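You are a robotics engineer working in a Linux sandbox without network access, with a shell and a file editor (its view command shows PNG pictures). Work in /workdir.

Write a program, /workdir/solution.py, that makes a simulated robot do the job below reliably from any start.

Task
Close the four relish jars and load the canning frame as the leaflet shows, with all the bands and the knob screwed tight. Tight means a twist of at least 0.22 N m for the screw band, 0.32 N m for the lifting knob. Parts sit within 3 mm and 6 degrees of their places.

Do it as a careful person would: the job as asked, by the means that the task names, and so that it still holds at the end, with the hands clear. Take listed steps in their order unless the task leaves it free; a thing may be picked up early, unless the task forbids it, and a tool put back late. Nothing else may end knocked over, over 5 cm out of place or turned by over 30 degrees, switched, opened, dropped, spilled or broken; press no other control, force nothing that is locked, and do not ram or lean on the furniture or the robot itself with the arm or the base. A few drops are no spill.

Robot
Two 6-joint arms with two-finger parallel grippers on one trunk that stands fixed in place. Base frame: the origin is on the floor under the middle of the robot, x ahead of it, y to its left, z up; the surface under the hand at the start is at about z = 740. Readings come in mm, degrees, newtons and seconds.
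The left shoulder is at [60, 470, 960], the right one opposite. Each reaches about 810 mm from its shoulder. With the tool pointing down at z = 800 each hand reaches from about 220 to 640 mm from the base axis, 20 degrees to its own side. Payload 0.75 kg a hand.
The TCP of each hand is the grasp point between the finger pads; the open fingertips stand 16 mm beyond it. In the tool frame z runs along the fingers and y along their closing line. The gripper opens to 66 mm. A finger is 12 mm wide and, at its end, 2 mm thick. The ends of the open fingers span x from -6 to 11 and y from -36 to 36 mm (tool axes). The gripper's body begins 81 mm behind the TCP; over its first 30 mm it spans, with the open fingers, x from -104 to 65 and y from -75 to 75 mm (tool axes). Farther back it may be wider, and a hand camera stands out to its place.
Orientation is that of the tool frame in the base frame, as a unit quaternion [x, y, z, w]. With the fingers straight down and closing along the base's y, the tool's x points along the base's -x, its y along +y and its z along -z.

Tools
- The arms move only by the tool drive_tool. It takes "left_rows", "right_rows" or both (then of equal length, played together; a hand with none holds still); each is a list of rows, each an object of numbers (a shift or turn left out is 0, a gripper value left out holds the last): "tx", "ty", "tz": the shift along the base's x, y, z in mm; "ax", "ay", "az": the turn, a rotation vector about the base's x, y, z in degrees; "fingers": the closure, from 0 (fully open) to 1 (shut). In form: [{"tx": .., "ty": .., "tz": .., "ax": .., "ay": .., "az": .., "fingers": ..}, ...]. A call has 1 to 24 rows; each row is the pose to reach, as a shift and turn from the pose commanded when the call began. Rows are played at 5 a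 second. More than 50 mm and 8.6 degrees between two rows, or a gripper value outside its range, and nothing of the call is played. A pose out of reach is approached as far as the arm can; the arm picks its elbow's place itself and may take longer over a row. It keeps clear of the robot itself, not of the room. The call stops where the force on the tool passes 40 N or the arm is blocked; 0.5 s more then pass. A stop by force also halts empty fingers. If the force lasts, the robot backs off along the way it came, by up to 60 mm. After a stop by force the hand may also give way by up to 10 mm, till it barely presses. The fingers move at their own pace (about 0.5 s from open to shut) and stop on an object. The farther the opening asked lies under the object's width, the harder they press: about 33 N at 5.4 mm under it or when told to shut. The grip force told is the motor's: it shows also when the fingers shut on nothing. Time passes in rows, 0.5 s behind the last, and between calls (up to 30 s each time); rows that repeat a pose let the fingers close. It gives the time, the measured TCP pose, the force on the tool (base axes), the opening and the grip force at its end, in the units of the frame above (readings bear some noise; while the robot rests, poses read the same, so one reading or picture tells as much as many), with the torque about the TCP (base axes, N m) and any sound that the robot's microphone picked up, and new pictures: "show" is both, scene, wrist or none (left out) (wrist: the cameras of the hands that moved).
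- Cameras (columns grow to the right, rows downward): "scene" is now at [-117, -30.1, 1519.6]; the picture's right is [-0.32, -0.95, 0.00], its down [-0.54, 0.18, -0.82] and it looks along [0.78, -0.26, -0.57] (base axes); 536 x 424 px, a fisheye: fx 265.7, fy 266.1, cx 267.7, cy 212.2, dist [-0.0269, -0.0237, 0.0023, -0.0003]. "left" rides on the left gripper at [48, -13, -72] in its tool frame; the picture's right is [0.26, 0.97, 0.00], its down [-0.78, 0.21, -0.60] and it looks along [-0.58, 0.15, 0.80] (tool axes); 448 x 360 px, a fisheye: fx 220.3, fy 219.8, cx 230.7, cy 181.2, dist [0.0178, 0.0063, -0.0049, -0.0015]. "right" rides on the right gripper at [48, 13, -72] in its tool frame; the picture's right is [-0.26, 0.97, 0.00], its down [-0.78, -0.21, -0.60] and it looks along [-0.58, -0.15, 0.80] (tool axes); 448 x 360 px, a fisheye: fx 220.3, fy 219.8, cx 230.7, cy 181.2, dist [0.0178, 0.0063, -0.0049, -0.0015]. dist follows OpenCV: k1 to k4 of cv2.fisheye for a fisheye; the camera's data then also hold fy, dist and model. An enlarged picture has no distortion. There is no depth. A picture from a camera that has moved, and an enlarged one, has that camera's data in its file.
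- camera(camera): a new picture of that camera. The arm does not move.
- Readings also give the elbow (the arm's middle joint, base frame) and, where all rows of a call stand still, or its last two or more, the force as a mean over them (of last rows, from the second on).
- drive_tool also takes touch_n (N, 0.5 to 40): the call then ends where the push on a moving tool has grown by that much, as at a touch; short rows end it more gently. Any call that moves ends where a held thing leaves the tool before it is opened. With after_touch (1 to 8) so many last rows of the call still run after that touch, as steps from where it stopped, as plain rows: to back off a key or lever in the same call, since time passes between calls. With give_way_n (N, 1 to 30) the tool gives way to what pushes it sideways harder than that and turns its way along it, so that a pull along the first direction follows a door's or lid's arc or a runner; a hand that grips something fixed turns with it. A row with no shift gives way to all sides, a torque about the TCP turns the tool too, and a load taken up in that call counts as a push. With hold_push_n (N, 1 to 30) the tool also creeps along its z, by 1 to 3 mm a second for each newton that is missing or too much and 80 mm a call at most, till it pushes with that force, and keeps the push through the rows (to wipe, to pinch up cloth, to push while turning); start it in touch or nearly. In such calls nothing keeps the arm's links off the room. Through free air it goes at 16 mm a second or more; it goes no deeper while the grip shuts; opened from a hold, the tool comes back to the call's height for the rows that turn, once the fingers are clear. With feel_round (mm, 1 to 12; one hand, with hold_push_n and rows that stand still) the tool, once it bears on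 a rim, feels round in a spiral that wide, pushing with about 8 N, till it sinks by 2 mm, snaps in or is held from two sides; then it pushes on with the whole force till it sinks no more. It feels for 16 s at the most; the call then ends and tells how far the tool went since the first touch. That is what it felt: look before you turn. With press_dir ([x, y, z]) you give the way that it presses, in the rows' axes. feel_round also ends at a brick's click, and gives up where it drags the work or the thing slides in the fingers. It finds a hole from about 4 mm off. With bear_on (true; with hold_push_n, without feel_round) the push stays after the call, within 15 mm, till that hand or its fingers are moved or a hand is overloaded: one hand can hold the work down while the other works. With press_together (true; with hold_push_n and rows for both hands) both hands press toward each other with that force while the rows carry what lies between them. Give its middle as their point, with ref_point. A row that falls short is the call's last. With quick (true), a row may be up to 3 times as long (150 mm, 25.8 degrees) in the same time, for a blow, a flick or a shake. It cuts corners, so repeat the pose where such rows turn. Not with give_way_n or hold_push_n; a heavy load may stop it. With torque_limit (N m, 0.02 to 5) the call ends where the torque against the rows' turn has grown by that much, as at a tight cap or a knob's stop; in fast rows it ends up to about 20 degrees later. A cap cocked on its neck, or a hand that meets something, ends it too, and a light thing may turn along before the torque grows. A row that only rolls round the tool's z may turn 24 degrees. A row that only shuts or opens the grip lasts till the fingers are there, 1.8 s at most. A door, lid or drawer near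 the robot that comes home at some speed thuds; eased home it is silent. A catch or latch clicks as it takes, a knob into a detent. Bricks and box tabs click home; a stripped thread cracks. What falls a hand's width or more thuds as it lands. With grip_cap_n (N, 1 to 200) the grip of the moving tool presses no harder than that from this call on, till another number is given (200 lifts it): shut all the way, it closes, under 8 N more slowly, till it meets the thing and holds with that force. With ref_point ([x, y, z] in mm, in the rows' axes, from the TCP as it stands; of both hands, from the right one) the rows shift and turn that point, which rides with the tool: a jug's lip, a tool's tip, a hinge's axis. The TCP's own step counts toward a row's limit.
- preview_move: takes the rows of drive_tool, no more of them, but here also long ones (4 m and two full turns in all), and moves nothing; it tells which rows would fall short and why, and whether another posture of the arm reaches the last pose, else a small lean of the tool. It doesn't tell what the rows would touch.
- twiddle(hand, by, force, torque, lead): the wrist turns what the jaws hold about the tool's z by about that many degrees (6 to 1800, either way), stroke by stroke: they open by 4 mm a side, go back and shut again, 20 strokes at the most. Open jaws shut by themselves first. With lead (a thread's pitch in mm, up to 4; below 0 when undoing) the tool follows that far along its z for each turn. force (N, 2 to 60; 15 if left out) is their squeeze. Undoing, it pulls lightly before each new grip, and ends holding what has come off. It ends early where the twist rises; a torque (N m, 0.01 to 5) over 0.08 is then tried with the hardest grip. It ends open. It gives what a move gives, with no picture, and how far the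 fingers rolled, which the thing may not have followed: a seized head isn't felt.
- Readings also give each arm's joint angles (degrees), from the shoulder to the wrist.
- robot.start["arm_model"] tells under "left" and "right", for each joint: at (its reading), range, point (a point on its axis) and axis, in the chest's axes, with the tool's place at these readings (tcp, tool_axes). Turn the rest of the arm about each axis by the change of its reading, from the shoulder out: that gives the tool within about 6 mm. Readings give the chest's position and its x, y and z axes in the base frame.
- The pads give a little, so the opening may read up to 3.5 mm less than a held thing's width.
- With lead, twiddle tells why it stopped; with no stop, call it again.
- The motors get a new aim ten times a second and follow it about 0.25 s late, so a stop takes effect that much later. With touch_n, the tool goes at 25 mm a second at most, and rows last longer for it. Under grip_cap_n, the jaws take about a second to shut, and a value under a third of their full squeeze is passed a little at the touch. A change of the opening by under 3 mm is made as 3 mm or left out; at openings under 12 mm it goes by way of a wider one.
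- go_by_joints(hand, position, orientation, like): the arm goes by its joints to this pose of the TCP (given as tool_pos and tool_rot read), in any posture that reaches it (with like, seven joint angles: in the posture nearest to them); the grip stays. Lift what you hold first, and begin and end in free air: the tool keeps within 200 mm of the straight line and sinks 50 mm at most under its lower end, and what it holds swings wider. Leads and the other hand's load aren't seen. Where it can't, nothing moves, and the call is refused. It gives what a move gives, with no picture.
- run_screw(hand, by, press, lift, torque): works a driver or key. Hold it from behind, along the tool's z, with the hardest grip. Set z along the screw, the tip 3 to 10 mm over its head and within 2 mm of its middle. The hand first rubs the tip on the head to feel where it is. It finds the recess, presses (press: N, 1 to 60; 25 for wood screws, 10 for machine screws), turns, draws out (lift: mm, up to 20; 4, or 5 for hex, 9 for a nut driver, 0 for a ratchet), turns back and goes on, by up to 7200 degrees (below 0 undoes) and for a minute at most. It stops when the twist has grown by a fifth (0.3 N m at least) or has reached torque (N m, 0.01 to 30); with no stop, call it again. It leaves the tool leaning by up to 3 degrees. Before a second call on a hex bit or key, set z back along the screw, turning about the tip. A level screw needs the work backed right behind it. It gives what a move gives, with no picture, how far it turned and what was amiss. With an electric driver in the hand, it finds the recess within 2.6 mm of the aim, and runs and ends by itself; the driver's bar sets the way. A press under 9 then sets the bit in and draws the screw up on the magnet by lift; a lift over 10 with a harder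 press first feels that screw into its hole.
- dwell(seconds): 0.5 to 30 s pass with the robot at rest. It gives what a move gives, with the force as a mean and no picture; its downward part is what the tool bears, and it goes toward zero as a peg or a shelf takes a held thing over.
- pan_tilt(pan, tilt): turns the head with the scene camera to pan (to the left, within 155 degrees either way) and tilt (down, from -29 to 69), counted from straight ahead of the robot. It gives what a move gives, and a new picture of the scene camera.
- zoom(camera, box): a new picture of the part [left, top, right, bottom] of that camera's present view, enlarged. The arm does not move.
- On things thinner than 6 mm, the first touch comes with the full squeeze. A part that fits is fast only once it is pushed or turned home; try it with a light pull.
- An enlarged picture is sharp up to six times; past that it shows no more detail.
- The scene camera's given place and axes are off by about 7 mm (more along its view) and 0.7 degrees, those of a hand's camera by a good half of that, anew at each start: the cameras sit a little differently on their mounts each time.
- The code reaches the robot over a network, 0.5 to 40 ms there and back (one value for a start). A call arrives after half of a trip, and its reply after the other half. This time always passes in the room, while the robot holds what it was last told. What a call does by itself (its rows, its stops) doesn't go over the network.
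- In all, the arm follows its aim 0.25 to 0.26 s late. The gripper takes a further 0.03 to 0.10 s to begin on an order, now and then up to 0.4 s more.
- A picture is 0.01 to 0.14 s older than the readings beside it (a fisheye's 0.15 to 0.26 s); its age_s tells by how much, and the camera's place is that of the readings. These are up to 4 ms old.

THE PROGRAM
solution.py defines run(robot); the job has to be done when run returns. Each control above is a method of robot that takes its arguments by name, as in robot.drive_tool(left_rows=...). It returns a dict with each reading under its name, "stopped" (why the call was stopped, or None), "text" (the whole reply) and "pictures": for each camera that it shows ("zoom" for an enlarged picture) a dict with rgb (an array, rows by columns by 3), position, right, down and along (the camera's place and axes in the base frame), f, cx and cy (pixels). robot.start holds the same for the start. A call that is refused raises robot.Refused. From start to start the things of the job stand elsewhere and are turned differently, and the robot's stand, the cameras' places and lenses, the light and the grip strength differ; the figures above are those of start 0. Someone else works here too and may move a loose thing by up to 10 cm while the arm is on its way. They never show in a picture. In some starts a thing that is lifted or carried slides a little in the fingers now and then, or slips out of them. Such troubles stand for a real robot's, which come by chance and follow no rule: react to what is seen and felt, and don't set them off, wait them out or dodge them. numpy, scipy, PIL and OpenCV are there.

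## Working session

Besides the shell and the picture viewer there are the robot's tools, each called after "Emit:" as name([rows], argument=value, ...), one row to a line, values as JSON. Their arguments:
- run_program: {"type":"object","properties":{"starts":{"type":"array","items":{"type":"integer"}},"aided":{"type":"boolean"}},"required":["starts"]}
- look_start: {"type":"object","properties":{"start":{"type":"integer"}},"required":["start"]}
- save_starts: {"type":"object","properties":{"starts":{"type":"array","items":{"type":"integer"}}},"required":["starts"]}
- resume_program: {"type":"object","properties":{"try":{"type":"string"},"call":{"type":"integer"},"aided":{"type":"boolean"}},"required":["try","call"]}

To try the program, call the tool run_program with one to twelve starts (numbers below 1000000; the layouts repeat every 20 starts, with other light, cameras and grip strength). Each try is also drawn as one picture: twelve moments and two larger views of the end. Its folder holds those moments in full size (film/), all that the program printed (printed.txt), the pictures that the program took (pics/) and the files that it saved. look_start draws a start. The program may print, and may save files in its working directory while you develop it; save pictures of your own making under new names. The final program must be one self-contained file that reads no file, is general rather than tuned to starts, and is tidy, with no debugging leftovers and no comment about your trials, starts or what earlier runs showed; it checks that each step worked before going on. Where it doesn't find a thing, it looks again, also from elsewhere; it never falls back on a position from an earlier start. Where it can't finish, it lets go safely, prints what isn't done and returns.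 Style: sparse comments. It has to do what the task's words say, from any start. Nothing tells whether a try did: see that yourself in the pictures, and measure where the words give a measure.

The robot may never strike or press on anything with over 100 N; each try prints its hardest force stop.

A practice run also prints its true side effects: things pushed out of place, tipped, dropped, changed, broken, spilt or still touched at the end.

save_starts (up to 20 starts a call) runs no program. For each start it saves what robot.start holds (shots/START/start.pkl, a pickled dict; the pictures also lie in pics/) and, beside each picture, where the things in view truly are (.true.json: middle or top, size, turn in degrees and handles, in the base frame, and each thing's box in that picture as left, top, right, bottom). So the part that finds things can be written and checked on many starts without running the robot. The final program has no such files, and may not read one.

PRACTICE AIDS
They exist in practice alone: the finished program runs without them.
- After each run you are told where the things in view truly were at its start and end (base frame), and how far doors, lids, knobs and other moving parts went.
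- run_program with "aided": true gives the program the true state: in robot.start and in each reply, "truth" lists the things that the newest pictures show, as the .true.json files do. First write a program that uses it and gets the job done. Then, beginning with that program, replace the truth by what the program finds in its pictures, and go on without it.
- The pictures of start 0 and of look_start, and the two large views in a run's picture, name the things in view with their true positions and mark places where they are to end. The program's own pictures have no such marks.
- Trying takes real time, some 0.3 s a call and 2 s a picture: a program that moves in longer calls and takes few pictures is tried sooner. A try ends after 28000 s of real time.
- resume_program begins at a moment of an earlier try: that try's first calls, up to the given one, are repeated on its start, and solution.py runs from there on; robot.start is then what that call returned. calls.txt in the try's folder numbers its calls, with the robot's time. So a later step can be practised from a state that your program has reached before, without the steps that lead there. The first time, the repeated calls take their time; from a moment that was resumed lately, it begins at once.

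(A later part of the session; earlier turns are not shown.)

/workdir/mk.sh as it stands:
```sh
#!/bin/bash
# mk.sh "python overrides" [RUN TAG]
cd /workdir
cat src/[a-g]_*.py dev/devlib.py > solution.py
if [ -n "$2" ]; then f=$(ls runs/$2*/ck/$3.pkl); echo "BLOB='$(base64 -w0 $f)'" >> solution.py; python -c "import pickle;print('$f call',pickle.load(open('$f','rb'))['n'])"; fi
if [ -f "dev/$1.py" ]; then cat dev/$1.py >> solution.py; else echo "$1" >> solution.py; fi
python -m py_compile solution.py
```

```bash
cd /workdir && ./mk.sh "G['max']=6" && cat src/e_bench.py && df -h . | tail -1
```

```text
# ---------------------------------------------------------------- the cameras' picture of the table

class Head:
    """The scene camera."""

    def __init__(self, robot):
        self.robot, self.grey, self.lens = robot, None, None
        self.errors, self.expected, self.spread = np.zeros(6), np.zeros(6), np.array([7, 7, 7, .7, .7, .7])

    def face_table(self, tilt):
        self.lens = View(self.robot.pan_tilt(pan=0, tilt=tilt)["pictures"]["scene"])
        self.grey = table_grey(self.lens)

    def camera(self, q, mount, errors):
        return nudged(mount, errors)

    def picture(self, point, radius):
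        reply = self.robot.zoom(camera="scene", box=self.lens.box(point, radius))
        view = View(reply["pictures"]["zoom"], self.grey)
        view.owner, view.q, view.mount = self, None, view.pose
        view.pose = self.camera(None, view.mount, self.errors)
        return view

    def tiles(self):
        return [self.picture(np.array([520, y, TABLE]), 235) for y in (435, 145, -145, -435)]


def table_grey(view):
    spots = square_grid(400, 10) * (.3, 1, 0) + (540, 0, TABLE)
    uv = view.pixels(spots)[None]
    colours = view.sample(uv)[0][view.shows(uv)[0]]
    tint = np.ptp(colours, axis=1) / colours.max(1)
    return np.median(colours[tint <= np.median(tint)], 0)


def tune(views, covariance):
    """Sets the errors of the cameras' owners so that they explain where the views were taken from."""
    owners = list({v.owner: None for v in views})
    cuts = np.cumsum([len(o.errors) for o in owners])[:-1]
    wobble = np.concatenate([(.5, .5, .5, .15, .15, .15) if v.q is not None else (.1, .1, .1, .03, .03, .03)
                             for v in views])
    whiten = inv(np.linalg.cholesky(covariance + np.diag(wobble ** 2)))
    expected, spread = (np.concatenate(x) for x in zip(*[(o.expected, o.spread) for o in owners]))

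    def misses(x):
        errors = dict(zip(owners, np.split(x, cuts)))
        off = np.concatenate([offset(v.pose, v.owner.camera(v.q, v.mount, errors[v.owner])) for v in views])
        return np.r_[whiten @ off, (x - expected) / spread]

    best = least_squares(misses, np.concatenate([o.errors for o in owners]), loss="soft_l1", f_scale=2,
                         diff_step=None, max_nfev=12)
    for owner, errors in zip(owners, np.split(best.x, cuts)):
        owner.errors = errors


def align(view, parts, pivot, turns, half):
    """Lays a view whose pose is only roughly known on the parts; gives the share of edges that agree."""
    start = view.pose
    near = [p for p in parts if view.faces(p) and norm(p.at - view.eye) < 430]
    outlines = [o for o in (Outline(view, p, parts) for p in near) if len(o) > 8]
    if len(outlines) < 2:
        return 0.0
    shifts, best = square_grid(half, 2.5), (-1, start)
    for turn in turns:
        view.pose = nudged(frame(pivot), np.array([0, 0, 0, 0, 0, turn])) @ frame(-pivot) @ start
        scores = sum(o.scores(shifts, 2.5) * len(o) ** .5 for o in outlines)
        if scores.max() > best[0]:
            best = scores.max(), frame(-shifts[scores.argmax()]) @ view.pose
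    view.pose = best[1]
    copies = [Part(p.kind, p.pose) for p in near]
    loose = {p: (p.pose, (1.2, 1.2, .3 + 1.5 * (p.kind == "ring"), .1, .1, 1)) for p in copies}
    outlines, _ = fit([view], {**loose, view: (start, (12, 12, 8, 5, 5, 5))}, spans=(9, 8, 6, 4, 3, 3, 2, 2))
    return float(np.mean([o.support() for o in outlines])) if outlines else 0.0


class Bench:
    """What stands where, as far as the cameras have shown."""
    COUNTS = {"base": 1, "jar": 4, "band": 4, "knob": 1, "ring": 4, "plate": 1, "lid": 4, "cross": 1}
    VIEWPOINTS = [(480, 28, 0), (420, 42, -70), (570, 16, -30), (560, 38, 40), (400, 14, 90), (500, 30, 150)]

    def __init__(self, robot):
        self.robot = robot
        self.left, self.right = self.arms = Arm(robot, "left"), Arm(robot, "right")
        self.head, self.parts = Head(robot), []

    def of(self, kind):
        return [p for p in self.parts if p.kind == kind]

    def one(self, kind):
        if not self.of(kind):
            raise Trouble(f"no {kind} is to be seen")
        return self.of(kind)[0]

    def loose(self, kind):
        return [p for p in self.of(kind) if not p.on]

    def stack(self, root):
        return [root] + [q for p in self.parts if p.on is root for q in self.stack(p)]

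    def shift(self, root, motion):
        for part in self.stack(root):
            part.pose = motion @ part.pose

    @property
    def top(self):
        return self.one("rails").at[:2] + TOP

    def ready(self, arm):
        return frame((420, 380 * arm.sign, 1020), pointing(-14 * arm.sign))

    def park(self, arm):
        if not arm.parked:
            arm.jump(frame((200, 700 * arm.sign, 1050), pointing(58 * arm.sign)))
            arm.parked = True

    def use(self, arm):
        self.park(self.right if arm is self.left else self.left)
        if arm.parked:
            arm.jump(self.ready(arm))
            arm.parked = False

    def measure(self, views, root, aside, held=None, freed=None):
        """Fits a part with all that it bears, and tells how well the edges agree.

        freed is one of these parts and the spread of its pose, if that is the one to be judged."""
        stack = self.stack(root)
        before = [p.pose for p in stack]
        loose = {p: (p.pose, (.8, .8, .02, .02, .02, .1) if p.kind == "jar" else (.4, .4, .02, .02, .02, .5))
                 for p in stack}
        loose[root] = resting(root, aside, .1 if views[0].owner is self.head else 1.2)
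        if freed:
            loose[freed[0]] = freed[0].pose, freed[1]
        if held:
            loose[held] = held.pose, (1.5, 1.5, 1.5, 1, 1, 1)
        outlines, _ = fit(views, loose, self.parts, spans=(10, 8, 6, 4, 3, 3, 2, 2))
        share = agreement(outlines, self.stack(freed[0]) if freed else stack)
        note("measure", freed[0] if freed else root, loose, outlines, views, share)
        if share <= .4:
            for part, pose in zip(stack, before):
                part.pose = pose
        elif root.kind != "ring":
            self.shift(root, upright(root.pose, root.level) @ inv(root.pose))
        return share

    def vacant(self, part):
        """Whether a part could stand where it is thought to."""
        points = apply(part.pose, part.bulk.points)
        return all(clearance(points, [p], 0) > (-12 if p.kind == "rails" else -6)
                   and (p.kind == "rails" or norm(p.at - part.at) > 14) for p in self.parts)

    def find(self, views, kind, count, area):
        """Adds those of the likeliest places to the parts that bear a closer look."""
        tried = []
        for pose in likely_places(views, kind, area):
            part = Part(kind, pose)
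            if all(norm(part.at - other) > 14 for other in tried) and self.vacant(part):
                tried.append(part.at)
                if self.measure(views, part, 10) > .55 and self.vacant(part):
                    self.parts.append(part)
                    count, tried = count - 1, tried[:-1]
                if count == 0 or len(tried) > 6:
                    return

    def find_frame(self, views):
        base = self.one("base")
        for pose in [base.pose] + list(islice(likely_places(views, "base", self.top), 6)):
            turn = wrap(yaw_of(pose) - yaw_of(base.pose), 90)
            motion = standing(*pose[:3, 3], yaw_of(base.pose) + turn) @ inv(base.pose)
            self.shift(base, motion)
            if self.measure(views, base, 10) > .5:
                return
            self.shift(base, inv(motion))

    def find_rails(self, views):
        self.find(views, "rails", 1, np.array([(250, -150), (560, 350)]))
        rails = self.one("rails")
        shifts = np.outer(np.arange(-80, 81), rails.pose[:3, 1])
        scores = Outline(self.head.picture(rails.at, 260), rails).scores(shifts, 1.5)
        rails.pose = frame(shifts[scores.argmax()]) @ rails.pose
        self.measure(views, rails, 6)

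    def find_leaflet(self, views):
        rails = self.one("rails")
        leaflet = Part("leaflet", rails.pose @ frame((298, -90, 0)))
        leaflet.pose = frame(seek(views, [leaflet], self.parts, 90)) @ leaflet.pose
        if self.measure(views, leaflet, 10) > .5:
            middle = apply(inv(rails.pose), leaflet.at)[1]
            rails.bulk = furniture(middle - 219, middle + 219)

    def take_stock(self, views, kinds=COUNTS):
        """Confirms the parts that are still where they were, and searches for the others."""
        if not self.of("rails"):
            self.find_rails(views)
        self.find_leaflet(views)
        for part in [p for p in self.parts if p.kind != "rails" and not p.on]:
            if any(v.faces(part) for v in views) and self.measure(views, part, 6) < .5:
                if len(self.stack(part)) > 1:
                    self.find_frame(views)
                else:
                    self.parts.remove(part)
        for kind in kinds:
            if len(self.of(kind)) < self.COUNTS[kind]:
                self.find(views, kind, self.COUNTS[kind] - len(self.of(kind)), self.top)
        note("stock", [len(self.of(kind)) for kind in self.COUNTS])

    def survey(self, kinds=COUNTS):
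        for arm in self.arms:
            self.park(arm)
        tiles = self.head.tiles()
        self.take_stock(tiles, kinds)
        return tiles

    def passable(self, arm, path, points, margin=3):
        """Whether the arm can follow a path, and keeps so far from the leaflet and the wall."""
        return arm.passes(path) and all(clearance(apply(T, points), self.of("rails")) > margin for T in path)

    def sweep(self, arm):
        """Leads the open hand over its half of the table, and halts at each viewpoint."""
        self.use(arm)
        for farthest, turn, roll in self.VIEWPOINTS:
            for reach in range(farthest, 330, -25):
                facing = -turn * arm.sign
                place = arm.shoulder * (1, 1, 0) + reach * heading(facing) + (950 if reach < 540 else 925) * UP
                T = frame(place, pointing(facing, max(0, reach - 540) / 3, roll * arm.sign))
                there, back = arm.path(arm.pose, T, 40), arm.path(T, self.ready(arm), 40)
                if self.passable(arm, there + back, hand_points(66), 35):
                    arm.follow(there, fingers=0)
                    yield arm.picture()
                    break
        arm.move(self.ready(arm), 40)

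    def search_by_hand(self, kind):
        for arm in self.arms:
            for view in list(self.sweep(arm)):
                missing = self.COUNTS[kind] - len(self.of(kind))
                if missing:
                    self.find([arm.hide_fingers(view, 66)], kind, missing, self.top)

    def look_round(self, arm):
        pictures, fingers, matched = [], [], []
        for view in self.sweep(arm):
            pictures.append(view)
            if len(pictures) % 2 == 0:
                fingers.append(arm.picture(apply(arm.pose, (3, 0, 12)), 46))
        arm.find_fingers(fingers)
        for view in pictures:
            view.pose = arm.camera(view.q, view.mount, arm.errors)
            arm.hide_fingers(view, 66)
        arm.grey = np.median([table_grey(view) for view in pictures], 0)
        for view in pictures:
            view.rgb /= np.float32(arm.grey)
            view.pose = arm.camera(view.q, view.mount, arm.errors)
            search = ((-1.5, 0, 1.5), 15) if matched else (np.arange(-8, 9, 2), 40)
            share = align(view, self.parts, arm.true_pose(view.q, arm.errors)[:3, 3], *search)
            note("align", arm.side, round(share, 2), offset(view.pose, arm.camera(view.q, view.mount, arm.errors)))
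            if share > .6:
                matched.append(view)
                tune(matched, np.diag(np.tile(np.square((2, 2, 1.5, .5, .5, .5)), len(matched))))
        if len(matched) < 3:
            raise Trouble(f"the {arm.side} hand's camera could not be matched with the table")
        return matched

    def calibrate(self, views):
        """Learns from the parts on the table where the hands and cameras truly are."""
        loose = {v: (v.pose, (40, 40, 40, 10, 10, 10)) for v in views}
        loose.update({p: (p.pose, (30, 30, 3, 8, 8, .1)) if p.kind == "ring"
                      else (upright(p.pose, TABLE), (30, 30, .05, .05, .05, 20)) for p in self.parts})
        _, covariance = fit(views, loose, spans=(6, 4, 4, 3, 3, 2))
        n = 6 * len(views)
        tune(views, covariance[:n, :n])
        for view in views:
            loose[view] = view.owner.camera(view.q, view.mount, view.owner.errors), (.5, .5, .5, .15, .15, .15)
        fit(views, loose, spans=(3, 2))
        for arm in self.arms:
            arm.pose = arm.true_pose(arm.q, arm.errors)
        note("calibrated", np.max([np.abs(offset(view.pose, loose[view][0])) for view in views], 0))

    def look(self, arm, root, half=0, aside=3.0, point=None, radius=None):
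        """Measures a part, and with it the held one, in an enlarged picture of the hand's camera."""
        point = apply(root.pose, (0, 0, .6 * root.shape.height)) if point is None else point
        view = arm.hide_fingers(arm.picture(point, radius or 1.5 * root.shape.radius + 10), arm.gap)
        if arm.held:
            arm.held.pose = arm.pose @ arm.grip
        step = seek([view], self.stack(root), self.parts, half) if half else np.zeros(3)
        self.shift(root, frame(step))
        if self.measure([view], root, aside, arm.held) <= .4:
            self.shift(root, frame(-step))
            raise Trouble(f"the {root.kind} is not where it was")
        if arm.held:
            arm.grip = inv(arm.pose) @ arm.held.pose
        return view

    def check_grip(self, arm):
        """Measures how the part lies in the fingers."""
        part = arm.held
        part.pose = expected = arm.pose @ arm.grip
        middle = apply(part.pose, (0, 0, .6 * part.shape.height))
        view = arm.hide_fingers(arm.picture(middle, 1.5 * part.shape.radius + 10), arm.gap)
        tilt = {"ring": 10, "knob": 1}.get(part.kind, 4)
        outlines, _ = fit([view], {part: (expected, (2, 2, 2, tilt, tilt, 3))}, self.parts, (16, 12, 8, 6, 4, 3, 2, 2))
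        note("grip", part, {part: (expected,)}, outlines, [view], agreement(outlines, [part]))
        if agreement(outlines, [part]) < .4:
            raise Trouble(f"the {part.kind} does not lie in the fingers as it should")
        arm.grip = inv(arm.pose) @ part.pose
/dev/vda        252G  2.1G   80G   3% /
```

```bash
cd /workdir && cat src/d_arm.py; sed -n 128,172p src/g_job.py
```

```text
# ---------------------------------------------------------------- the arms

class Trouble(Exception):
    """A step did not come out as it should."""


class Arm:
    """One arm: its true kinematics, and moves that allow for sag and friction in the joints."""
    JOINTS = [0, 1, 3, 4, 5, 6]
    FRICTION = np.array([.14, 1.15, .35, .15, .2, .2])
    STIFFNESS = np.array([40, 55, 55, 6, 12, 6])
    FINGERTIPS = frame((0, 0, 16))
    FINGER = np.array([(-2.8, -.7, 16.8), (9.3, -.7, 16.8), (9.3, 1.2, 16.8), (-2.8, 1.2, 16.8),
                       (-28, 2, -55), (29, 2, -45), (26, 24, -45), (-28, 26, -55)])

    def __init__(self, robot, side):
        self.robot, self.side = robot, side
        self.sign = 1 if side == "left" else -1
        model, chest = robot.start["arm_model"][side], np.array(robot.start["chest position"])
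        self.q_model = np.array(model["at"])[self.JOINTS]
        self.pivots = np.array(model["point"])[self.JOINTS] + chest
        self.axes = unit(np.array(model["axis"])[self.JOINTS])
        self.tool = frame(model["tcp"] + chest, Rotation.from_matrix(np.array(model["tool_axes"]).T).as_matrix())
        self.shoulder = chest + (60, 470 * self.sign, 0)
        self.errors = np.zeros(15)
        self.read(robot.start)
        self.command, self.sense = self.reading, np.zeros(6)
        self.lens = View(robot.start["pictures"][side])
        self.mount = inv(self.reading) @ self.lens.pose
        self.grey, self.held, self.grip, self.parked = None, None, None, False
        self.expected, self.spread = np.zeros(15), np.r_[[2.5] * 6, 3, 3, 2, 4, 4, 4, .45, .45, .45]

    def chain(self, q):
        """The tool's pose at these joint angles, and its change per degree of each."""
        T, axes, points = np.eye(4), [], []
        for turn, axis, point in zip(q - self.q_model, self.axes, self.pivots):
            turn = rot(axis * turn)
            axes.append(T[:3, :3] @ axis), points.append(apply(T, point))
            T = T @ frame(point - turn @ point, turn)
        T = T @ self.tool
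        return T, np.c_[np.radians(np.cross(axes, T[:3, 3] - points)), axes].T

    def solve(self, T, q):
        for _ in range(40):
            now, slope = self.chain(q)
            miss = offset(T, now)
            if np.abs(miss).max() < 2e-3:
                return q
            step = np.linalg.solve(slope.T @ slope + 1e-4 * np.eye(6), slope.T @ miss)
            q = q + step * min(1, 12 / np.abs(step).max())
        raise Trouble("a pose is out of reach")

    def read(self, reply):
        value = lambda name: reply[f"{self.side}_{name}"]
        self.reading = frame(value("tool_pos"), Rotation.from_quat(value("tool_rot")).as_matrix())
        self.q = self.solve(self.reading, np.array(value("joint angles"))[self.JOINTS])
        self.gap, self.squeeze = value("finger_gap"), value("finger_force")
        self.force, self.moment = np.array(value("wrist_force")), np.array(value("moment"))
        self.pose = self.true_pose(self.q, self.errors)

    def true_pose(self, q, errors):
        return frame(errors[6:9]) @ self.chain(q + errors[:6])[0]

    def camera(self, q, mount, errors):
        slip = nudged(self.FINGERTIPS, errors[9:]) @ inv(self.FINGERTIPS)
        return self.true_pose(q, errors) @ slip @ mount

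    def picture(self, point=None, radius=0.0):
        """The hand camera's whole view, or an enlargement of what lies round a point."""
        if point is None:
            picture = self.robot.camera(camera=self.side)["pictures"][self.side]
        else:
            self.lens.pose = self.camera(self.q, self.mount, self.errors)
            picture = self.robot.zoom(camera=self.side, box=self.lens.box(point, radius))["pictures"]["zoom"]
        view = View(picture, self.grey)
        view.owner, view.q, view.mount = self, self.q, inv(self.reading) @ view.pose
        view.pose = self.camera(view.q, view.mount, self.errors)
        return view

    def hide_fingers(self, view, gap):
        hand = self.true_pose(view.q, self.errors)
        for side in (1, -1):
            view.hide(apply(hand, (self.FINGER + (0, gap / 2, 0)) * (1, side, 1)))
        return view

    def find_fingers(self, views):
        """Learns how the camera sits on the hand from where the open fingers show."""
        for view in views:
            view.rgb = view.rgb.mean(2, keepdims=True).repeat(3, 2) / np.float32(np.percentile(view.rgb, 75))
            view.pose = inv(self.FINGERTIPS) @ view.mount
        fingers = Part("fingers", np.eye(4), finger_shape(66))
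        for half, step, width in ((15, 1.5, 5), (3, .75, 2.5)):
            shifts = np.vstack([square_grid(half, step) + z * UP for z in np.arange(-half, half + .1, step)])
            scores = sum(Outline(view, fingers).scores(shifts, width) for view in views)
            fingers.pose = frame(fingers.at + shifts[scores.argmax()])
        outlines, _ = fit(views, {fingers: (np.eye(4), (5, 5, 5, .05, .05, .05))}, spans=(5, 4, 3, 3, 2, 2))
        note("fingers", -fingers.at, [round(o.support(), 2) for o in outlines])
        if outlines and max(o.support() for o in outlines) > .45:
            self.errors[9:12] = self.expected[9:12] = -fingers.at
            self.spread[9:12] = .4, .4, .5

    def joints_for(self, T, near):
        return self.solve(frame(-self.errors[6:9]) @ T, near + self.errors[:6]) - self.errors[:6]

    @property
    def tip(self):
        """The point that fine moves steer: the underside of what is held, or else between the fingertips."""
        return apply(self.grip, (0, 0, 29 * (self.held.kind == "plate"))) if self.held else self.FINGERTIPS[:3, 3]

    @property
    def at(self):
        return apply(self.pose, self.tip)

    def points(self, opening=None):
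        hand = hand_points(round(self.gap if opening is None else opening))
        return np.vstack([hand, apply(self.grip, BULKS[self.held.kind].points)]) if self.held else hand

    @property
    def q_command(self):
        return self.solve(self.command, self.q)

    def sag(self, T):
        return np.array([0, .0028 * norm((T[:3, 3] - self.shoulder)[:2]), .4, 0, 0, 0])

    def call(self, name, **arguments):
        try:
            reply = getattr(self.robot, name)(**arguments)
        except self.robot.Refused as refusal:
            raise Trouble(str(refusal))
        self.read(reply)
        return reply

    def jump(self, T):
        """Goes by the joints through free air; this also tells the commanded pose exactly."""
        self.call("go_by_joints", hand=self.side, position=T[:3, 3].tolist(),
                  orientation=Rotation.from_matrix(T[:3, :3]).as_quat().tolist())
        self.command, self.sense = T, np.zeros(6)

    def drive(self, commands, fingers=None, **options):
        """Plays commanded poses, one a row."""
        poses = []
        for T in commands:
            last = poses[-1] if poses else self.command
            rolls_only = norm((inv(last) @ T - np.eye(4))[:3, 2:]) < 1e-4
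            poses += line(last, T, 48, 23.5 if rolls_only else 8.4)
        for first in range(0, len(poses), 24):
            rows = [dict(zip(("tx", "ty", "tz", "ax", "ay", "az"), offset(T, self.command).tolist()))
                    for T in poses[first:first + 24]]
            if fingers is not None:
                rows[0]["fingers"] = float(fingers)
            reply = self.call("drive_tool", **{f"{self.side}_rows": rows}, **options)
            if reply["stopped"] or "out of reach" in reply["text"]:
                self.command, self.sense = self.reading, np.zeros(6)
                raise Trouble(reply["stopped"] or "a pose is out of reach")
            self.command = poses[first:first + 24][-1]
        return reply

    def follow(self, path, rest=1, **options):
        """Leads the true tool along these poses, each joint being pulled just past its friction."""
        q, commands = self.q, []
        for T in path:
            q, before = self.joints_for(T, q), q
            self.sense = np.where(np.abs(q - before) > .02, np.sign(q - before), self.sense)
            commands.append(self.chain(q - self.sag(T) + self.FRICTION * self.sense)[0])
        return self.drive(commands + commands[-1:] * rest, **options)

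    def angles(self, T):
        """The elbow-up posture for a pose: bearing, upper arm, elbow and the three wrist angles; and the stretch."""
        wrist = apply(T, (0, 0, -200)) - self.shoulder
        stretch, rise = norm(wrist), np.arctan2(norm(wrist[:2]), wrist[2])
        upper, fore = (np.arccos(np.clip((stretch ** 2 + a * a - b * b) / (2 * stretch * a), -1, 1))
                       for a, b in ((305.8, 300), (300, 305.8)))
        M = pointing(bearing(wrist), 180 - np.degrees(rise + fore)).T @ T[:3, :3]
        swing = np.arctan2(M[1, 2], M[0, 2])
        spin = np.arctan2(M[2, 1], -M[2, 0])
        bent = np.degrees([rise - upper, upper + fore, swing, np.arccos(np.clip(M[2, 2], -1, 1)), spin])
        return np.r_[bearing(wrist), bent], stretch

    def strain(self, T, slack=0):
        """How awkward a pose is; infinite where the arm can't work, or with slack, can't pass."""
        (_, _, _, swing, pitch, spin), stretch = self.angles(T)
        pitch, spin = pitch - self.errors[4], spin + self.sign * self.errors[5]
        if not (230 < stretch < 584 + 11 * slack and abs(swing) < 75 + 35 * slack and 14 - 6 * slack < pitch < 115
                and abs(spin) < 164 + 8 * slack):
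            return np.inf
        return (swing / 55) ** 2 + (spin / 150) ** 2 + max(0, 30 - pitch) ** 2 / 150 + max(0, stretch - 560) ** 2 / 400

    def drawn_in(self, T):
        """The pose, moved toward the shoulder as far as is needed to reach it."""
        wrist = apply(T, (0, 0, -200)) - self.shoulder
        excess = norm(wrist[:2]) - np.sqrt(max(590 ** 2 - wrist[2] ** 2, 1))
        return frame(-max(0, excess) * unit(wrist * (1, 1, 0))) @ T

    def path(self, start, end, pace):
        """A straight line on which a level load stays level; it turns the way round that the wrist allows."""
        turn = frame(R=end[:3, :3] @ start[:3, :3].T)
        tilt = rotvec(rot((0, 0, -yaw_of(turn))) @ turn[:3, :3])
        shift, paths = end[:3, 3] - start[:3, 3], []
        for yaw in yaw_of(turn), yaw_of(turn) - np.copysign(360, yaw_of(turn)):
            n = int(max(1, np.ceil(norm(shift) / pace), np.ceil(np.hypot(yaw, norm(tilt)) / 7.5)))
            turned = lambda t: rot((0, 0, t * yaw)) @ rot(t * tilt) @ start[:3, :3]
            paths.append([self.drawn_in(frame(start[:3, 3] + t * shift, turned(t))) for t in np.arange(1, n + 1) / n])
            if n < 3 or self.passes(paths[-1]):
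                return paths[-1]
        return paths[0]

    def passes(self, path):
        return all(self.strain(T, 1) < np.inf for T in path)

    def move(self, T, pace=25.0, **options):
        return self.follow(self.path(self.pose, T, pace), **options)

    def nudge(self, step, rows=1, **options):
        """Turns the joints by this much; those that are not to turn are eased so that they do not creep."""
        sense = np.sign(step) * (np.abs(step) > .02)
        q = self.q_command + .8 * self.FRICTION * (sense - self.sense)
        self.sense = sense
        return self.drive([self.chain(q + step * k / rows)[0] for k in range(1, rows + 1)], **options)

    def steps_for(self, down, aside):
        """The joint turns for a small move: the whole arm for its height, waist and wrist for its place."""
        slope = self.chain(self.q)[1]
        step = np.linalg.solve(slope.T @ slope + 1e-3 * np.eye(6), slope.T @ [0, 0, -down, 0, 0, 0])
        step[[0, 4]] += np.linalg.solve(slope[:2, [0, 4]], aside[:2])
        return step

    def settle(self, point, within=.4, height=2.0, tries=8):
        """Corrects the place of a tool that is nearly there."""
        for _ in range(tries):
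            miss = point - self.at
            if norm(miss[:2]) < within and abs(miss[2]) < height:
                break
            self.nudge(self.steps_for(-.7 * miss[2] * (abs(miss[2]) > height), .8 * miss))
        return norm((point - self.at)[:2])

    def lower(self, point, pace=3.0, press=4.0):
        """Goes down to a point in short corrected steps; tells whether it got there or bears on something."""
        behind = 0.0
        while self.at[2] > point[2] + .4:
            before, miss = self.at[2], point - self.at
            down = min(max(pace, -miss[2] / 2.5), -miss[2])
            self.nudge(self.steps_for(down, .7 * miss), rows=1 + int(down / 5))
            sunk = before - self.at[2]
            behind = max(0.0, behind + down - 1.5 * sunk)
            if behind > press and self.force[2] > 4.5 or behind > 18:
                return False
        return True

    def load(self, force, gain=.8, roll=0.0, level=0.0):
        """Comes nearer to feeling this force, by giving each joint its share of what is lacking.

        With level, the hand also gives way to tipping moments, so that both fingertips bear alike."""
        lack = self.force - force
        lack *= gain * min(1, 14 / max(norm(lack), 1))
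        tipping = (self.moment * 1e3 - np.cross(self.at - self.pose[:3, 3], self.force)) * (1, 1, 0)
        step = self.chain(self.q)[1].T @ np.r_[lack * (.6, .6, 1), level * np.radians(tipping)] / self.STIFFNESS
        self.drive([self.chain(self.q_command + step)[0] @ frame(R=rot((0, 0, roll)))])

    @property
    def twist(self):
        """The torque against a clockwise turn."""
        return float(-self.moment @ self.reading[:3, 2])

    def bear(self, newtons, tries=8):
        """Presses straight down with this force."""
        for _ in range(tries):
            if abs(self.force[2] - newtons) < 2.5 and norm(self.force[:2]) < 5:
                break
            self.load(newtons * UP)

    def held_down(self):
        """Whether what the fingers hold withstands a light pull."""
        start = self.at[2]
        for _ in range(5):
            self.load(-10 * UP)
            note("pull", self.at[2] - start, self.force)
            if self.at[2] > start + 4.5:
                return False
        return True

    def wiggle(self, radius):
        self.drive([frame(radius * heading(a)) @ self.command for a in range(0, 720, 45)] + [self.command])

    def set_fingers(self, opening, rows=3, **options):
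        self.nudge(np.zeros(6), rows, fingers=np.clip(1 - opening / 66, 0, 1), **options)

    def relax(self):
        """Takes all load off the joints where they stand."""
        self.jump(self.chain(self.q - self.sag(self.pose))[0])
        """Measures a part against what bears it, in one picture; tells whether it was seen."""
        arm, before = self.left, [p.pose for p in self.parts]
        point = part.at + .6 * part.shape.height * UP
        view = arm.hide_fingers(arm.picture(point, radius or 1.5 * part.shape.radius + 10), arm.gap)
        self.shift(part, frame(seek([view], self.stack(part), self.parts, 7)))
        if self.measure([view], root, 2.5, freed=(part, spread)) > .4:
            return True
        for other, pose in zip(self.parts, before):
            other.pose = pose
        return False

    def misfit(self, part, radius=None):
        """How far a part is off its place, and its axis; one that is not there is given up for lost."""
        for attempt in range(2):
            root = part.on if part.on.kind == "jar" else self.one("base")
            if self.compare(part, root, (3, 3, 3, 7, 7, 5), radius):
                off = part.at - self.place_of(part)
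                note("sits", part.kind, off, part.pose[:2, 2] * 57.3)
                return off, part.pose[:3, 2]
            self.view_from_above(part, 60 + 60 * attempt)
            self.look_at_frame(self.left, 16)
        self.parts.remove(part)
        raise Trouble(f"the {part.kind} is not on the {part.on.kind}")

    def askew(self, part):
        return wrap(yaw_of(part.pose) - yaw_of(part.on.pose) - 45 * (part.kind == "cross"), 90)

    def confirm(self, part, aside, rise, tilt, radius=None):
        off, _ = self.misfit(part, radius)
        if norm(off[:2]) > aside or off[2] > rise or tilt_of(part.pose) > tilt:
            self.detach(part)
        part.pose = upright(part.pose, part.level)

    def sight_frame(self, half, aside):
        self.look_at_frame(self.left, half, aside)

    def sight_jar(self, jar):
        return lambda half, aside: self.look(self.left, jar, half, aside, jar.at + 78 * UP, 48)

    def sight_post(self, half, aside):
        base = self.one("base")
        self.look(self.left, base, half, aside, base.at + 95 * UP, 75)

    def place_plate(self):
        arm, base, plate = self.left, self.one("base"), self.candidates("plate")[0]
```

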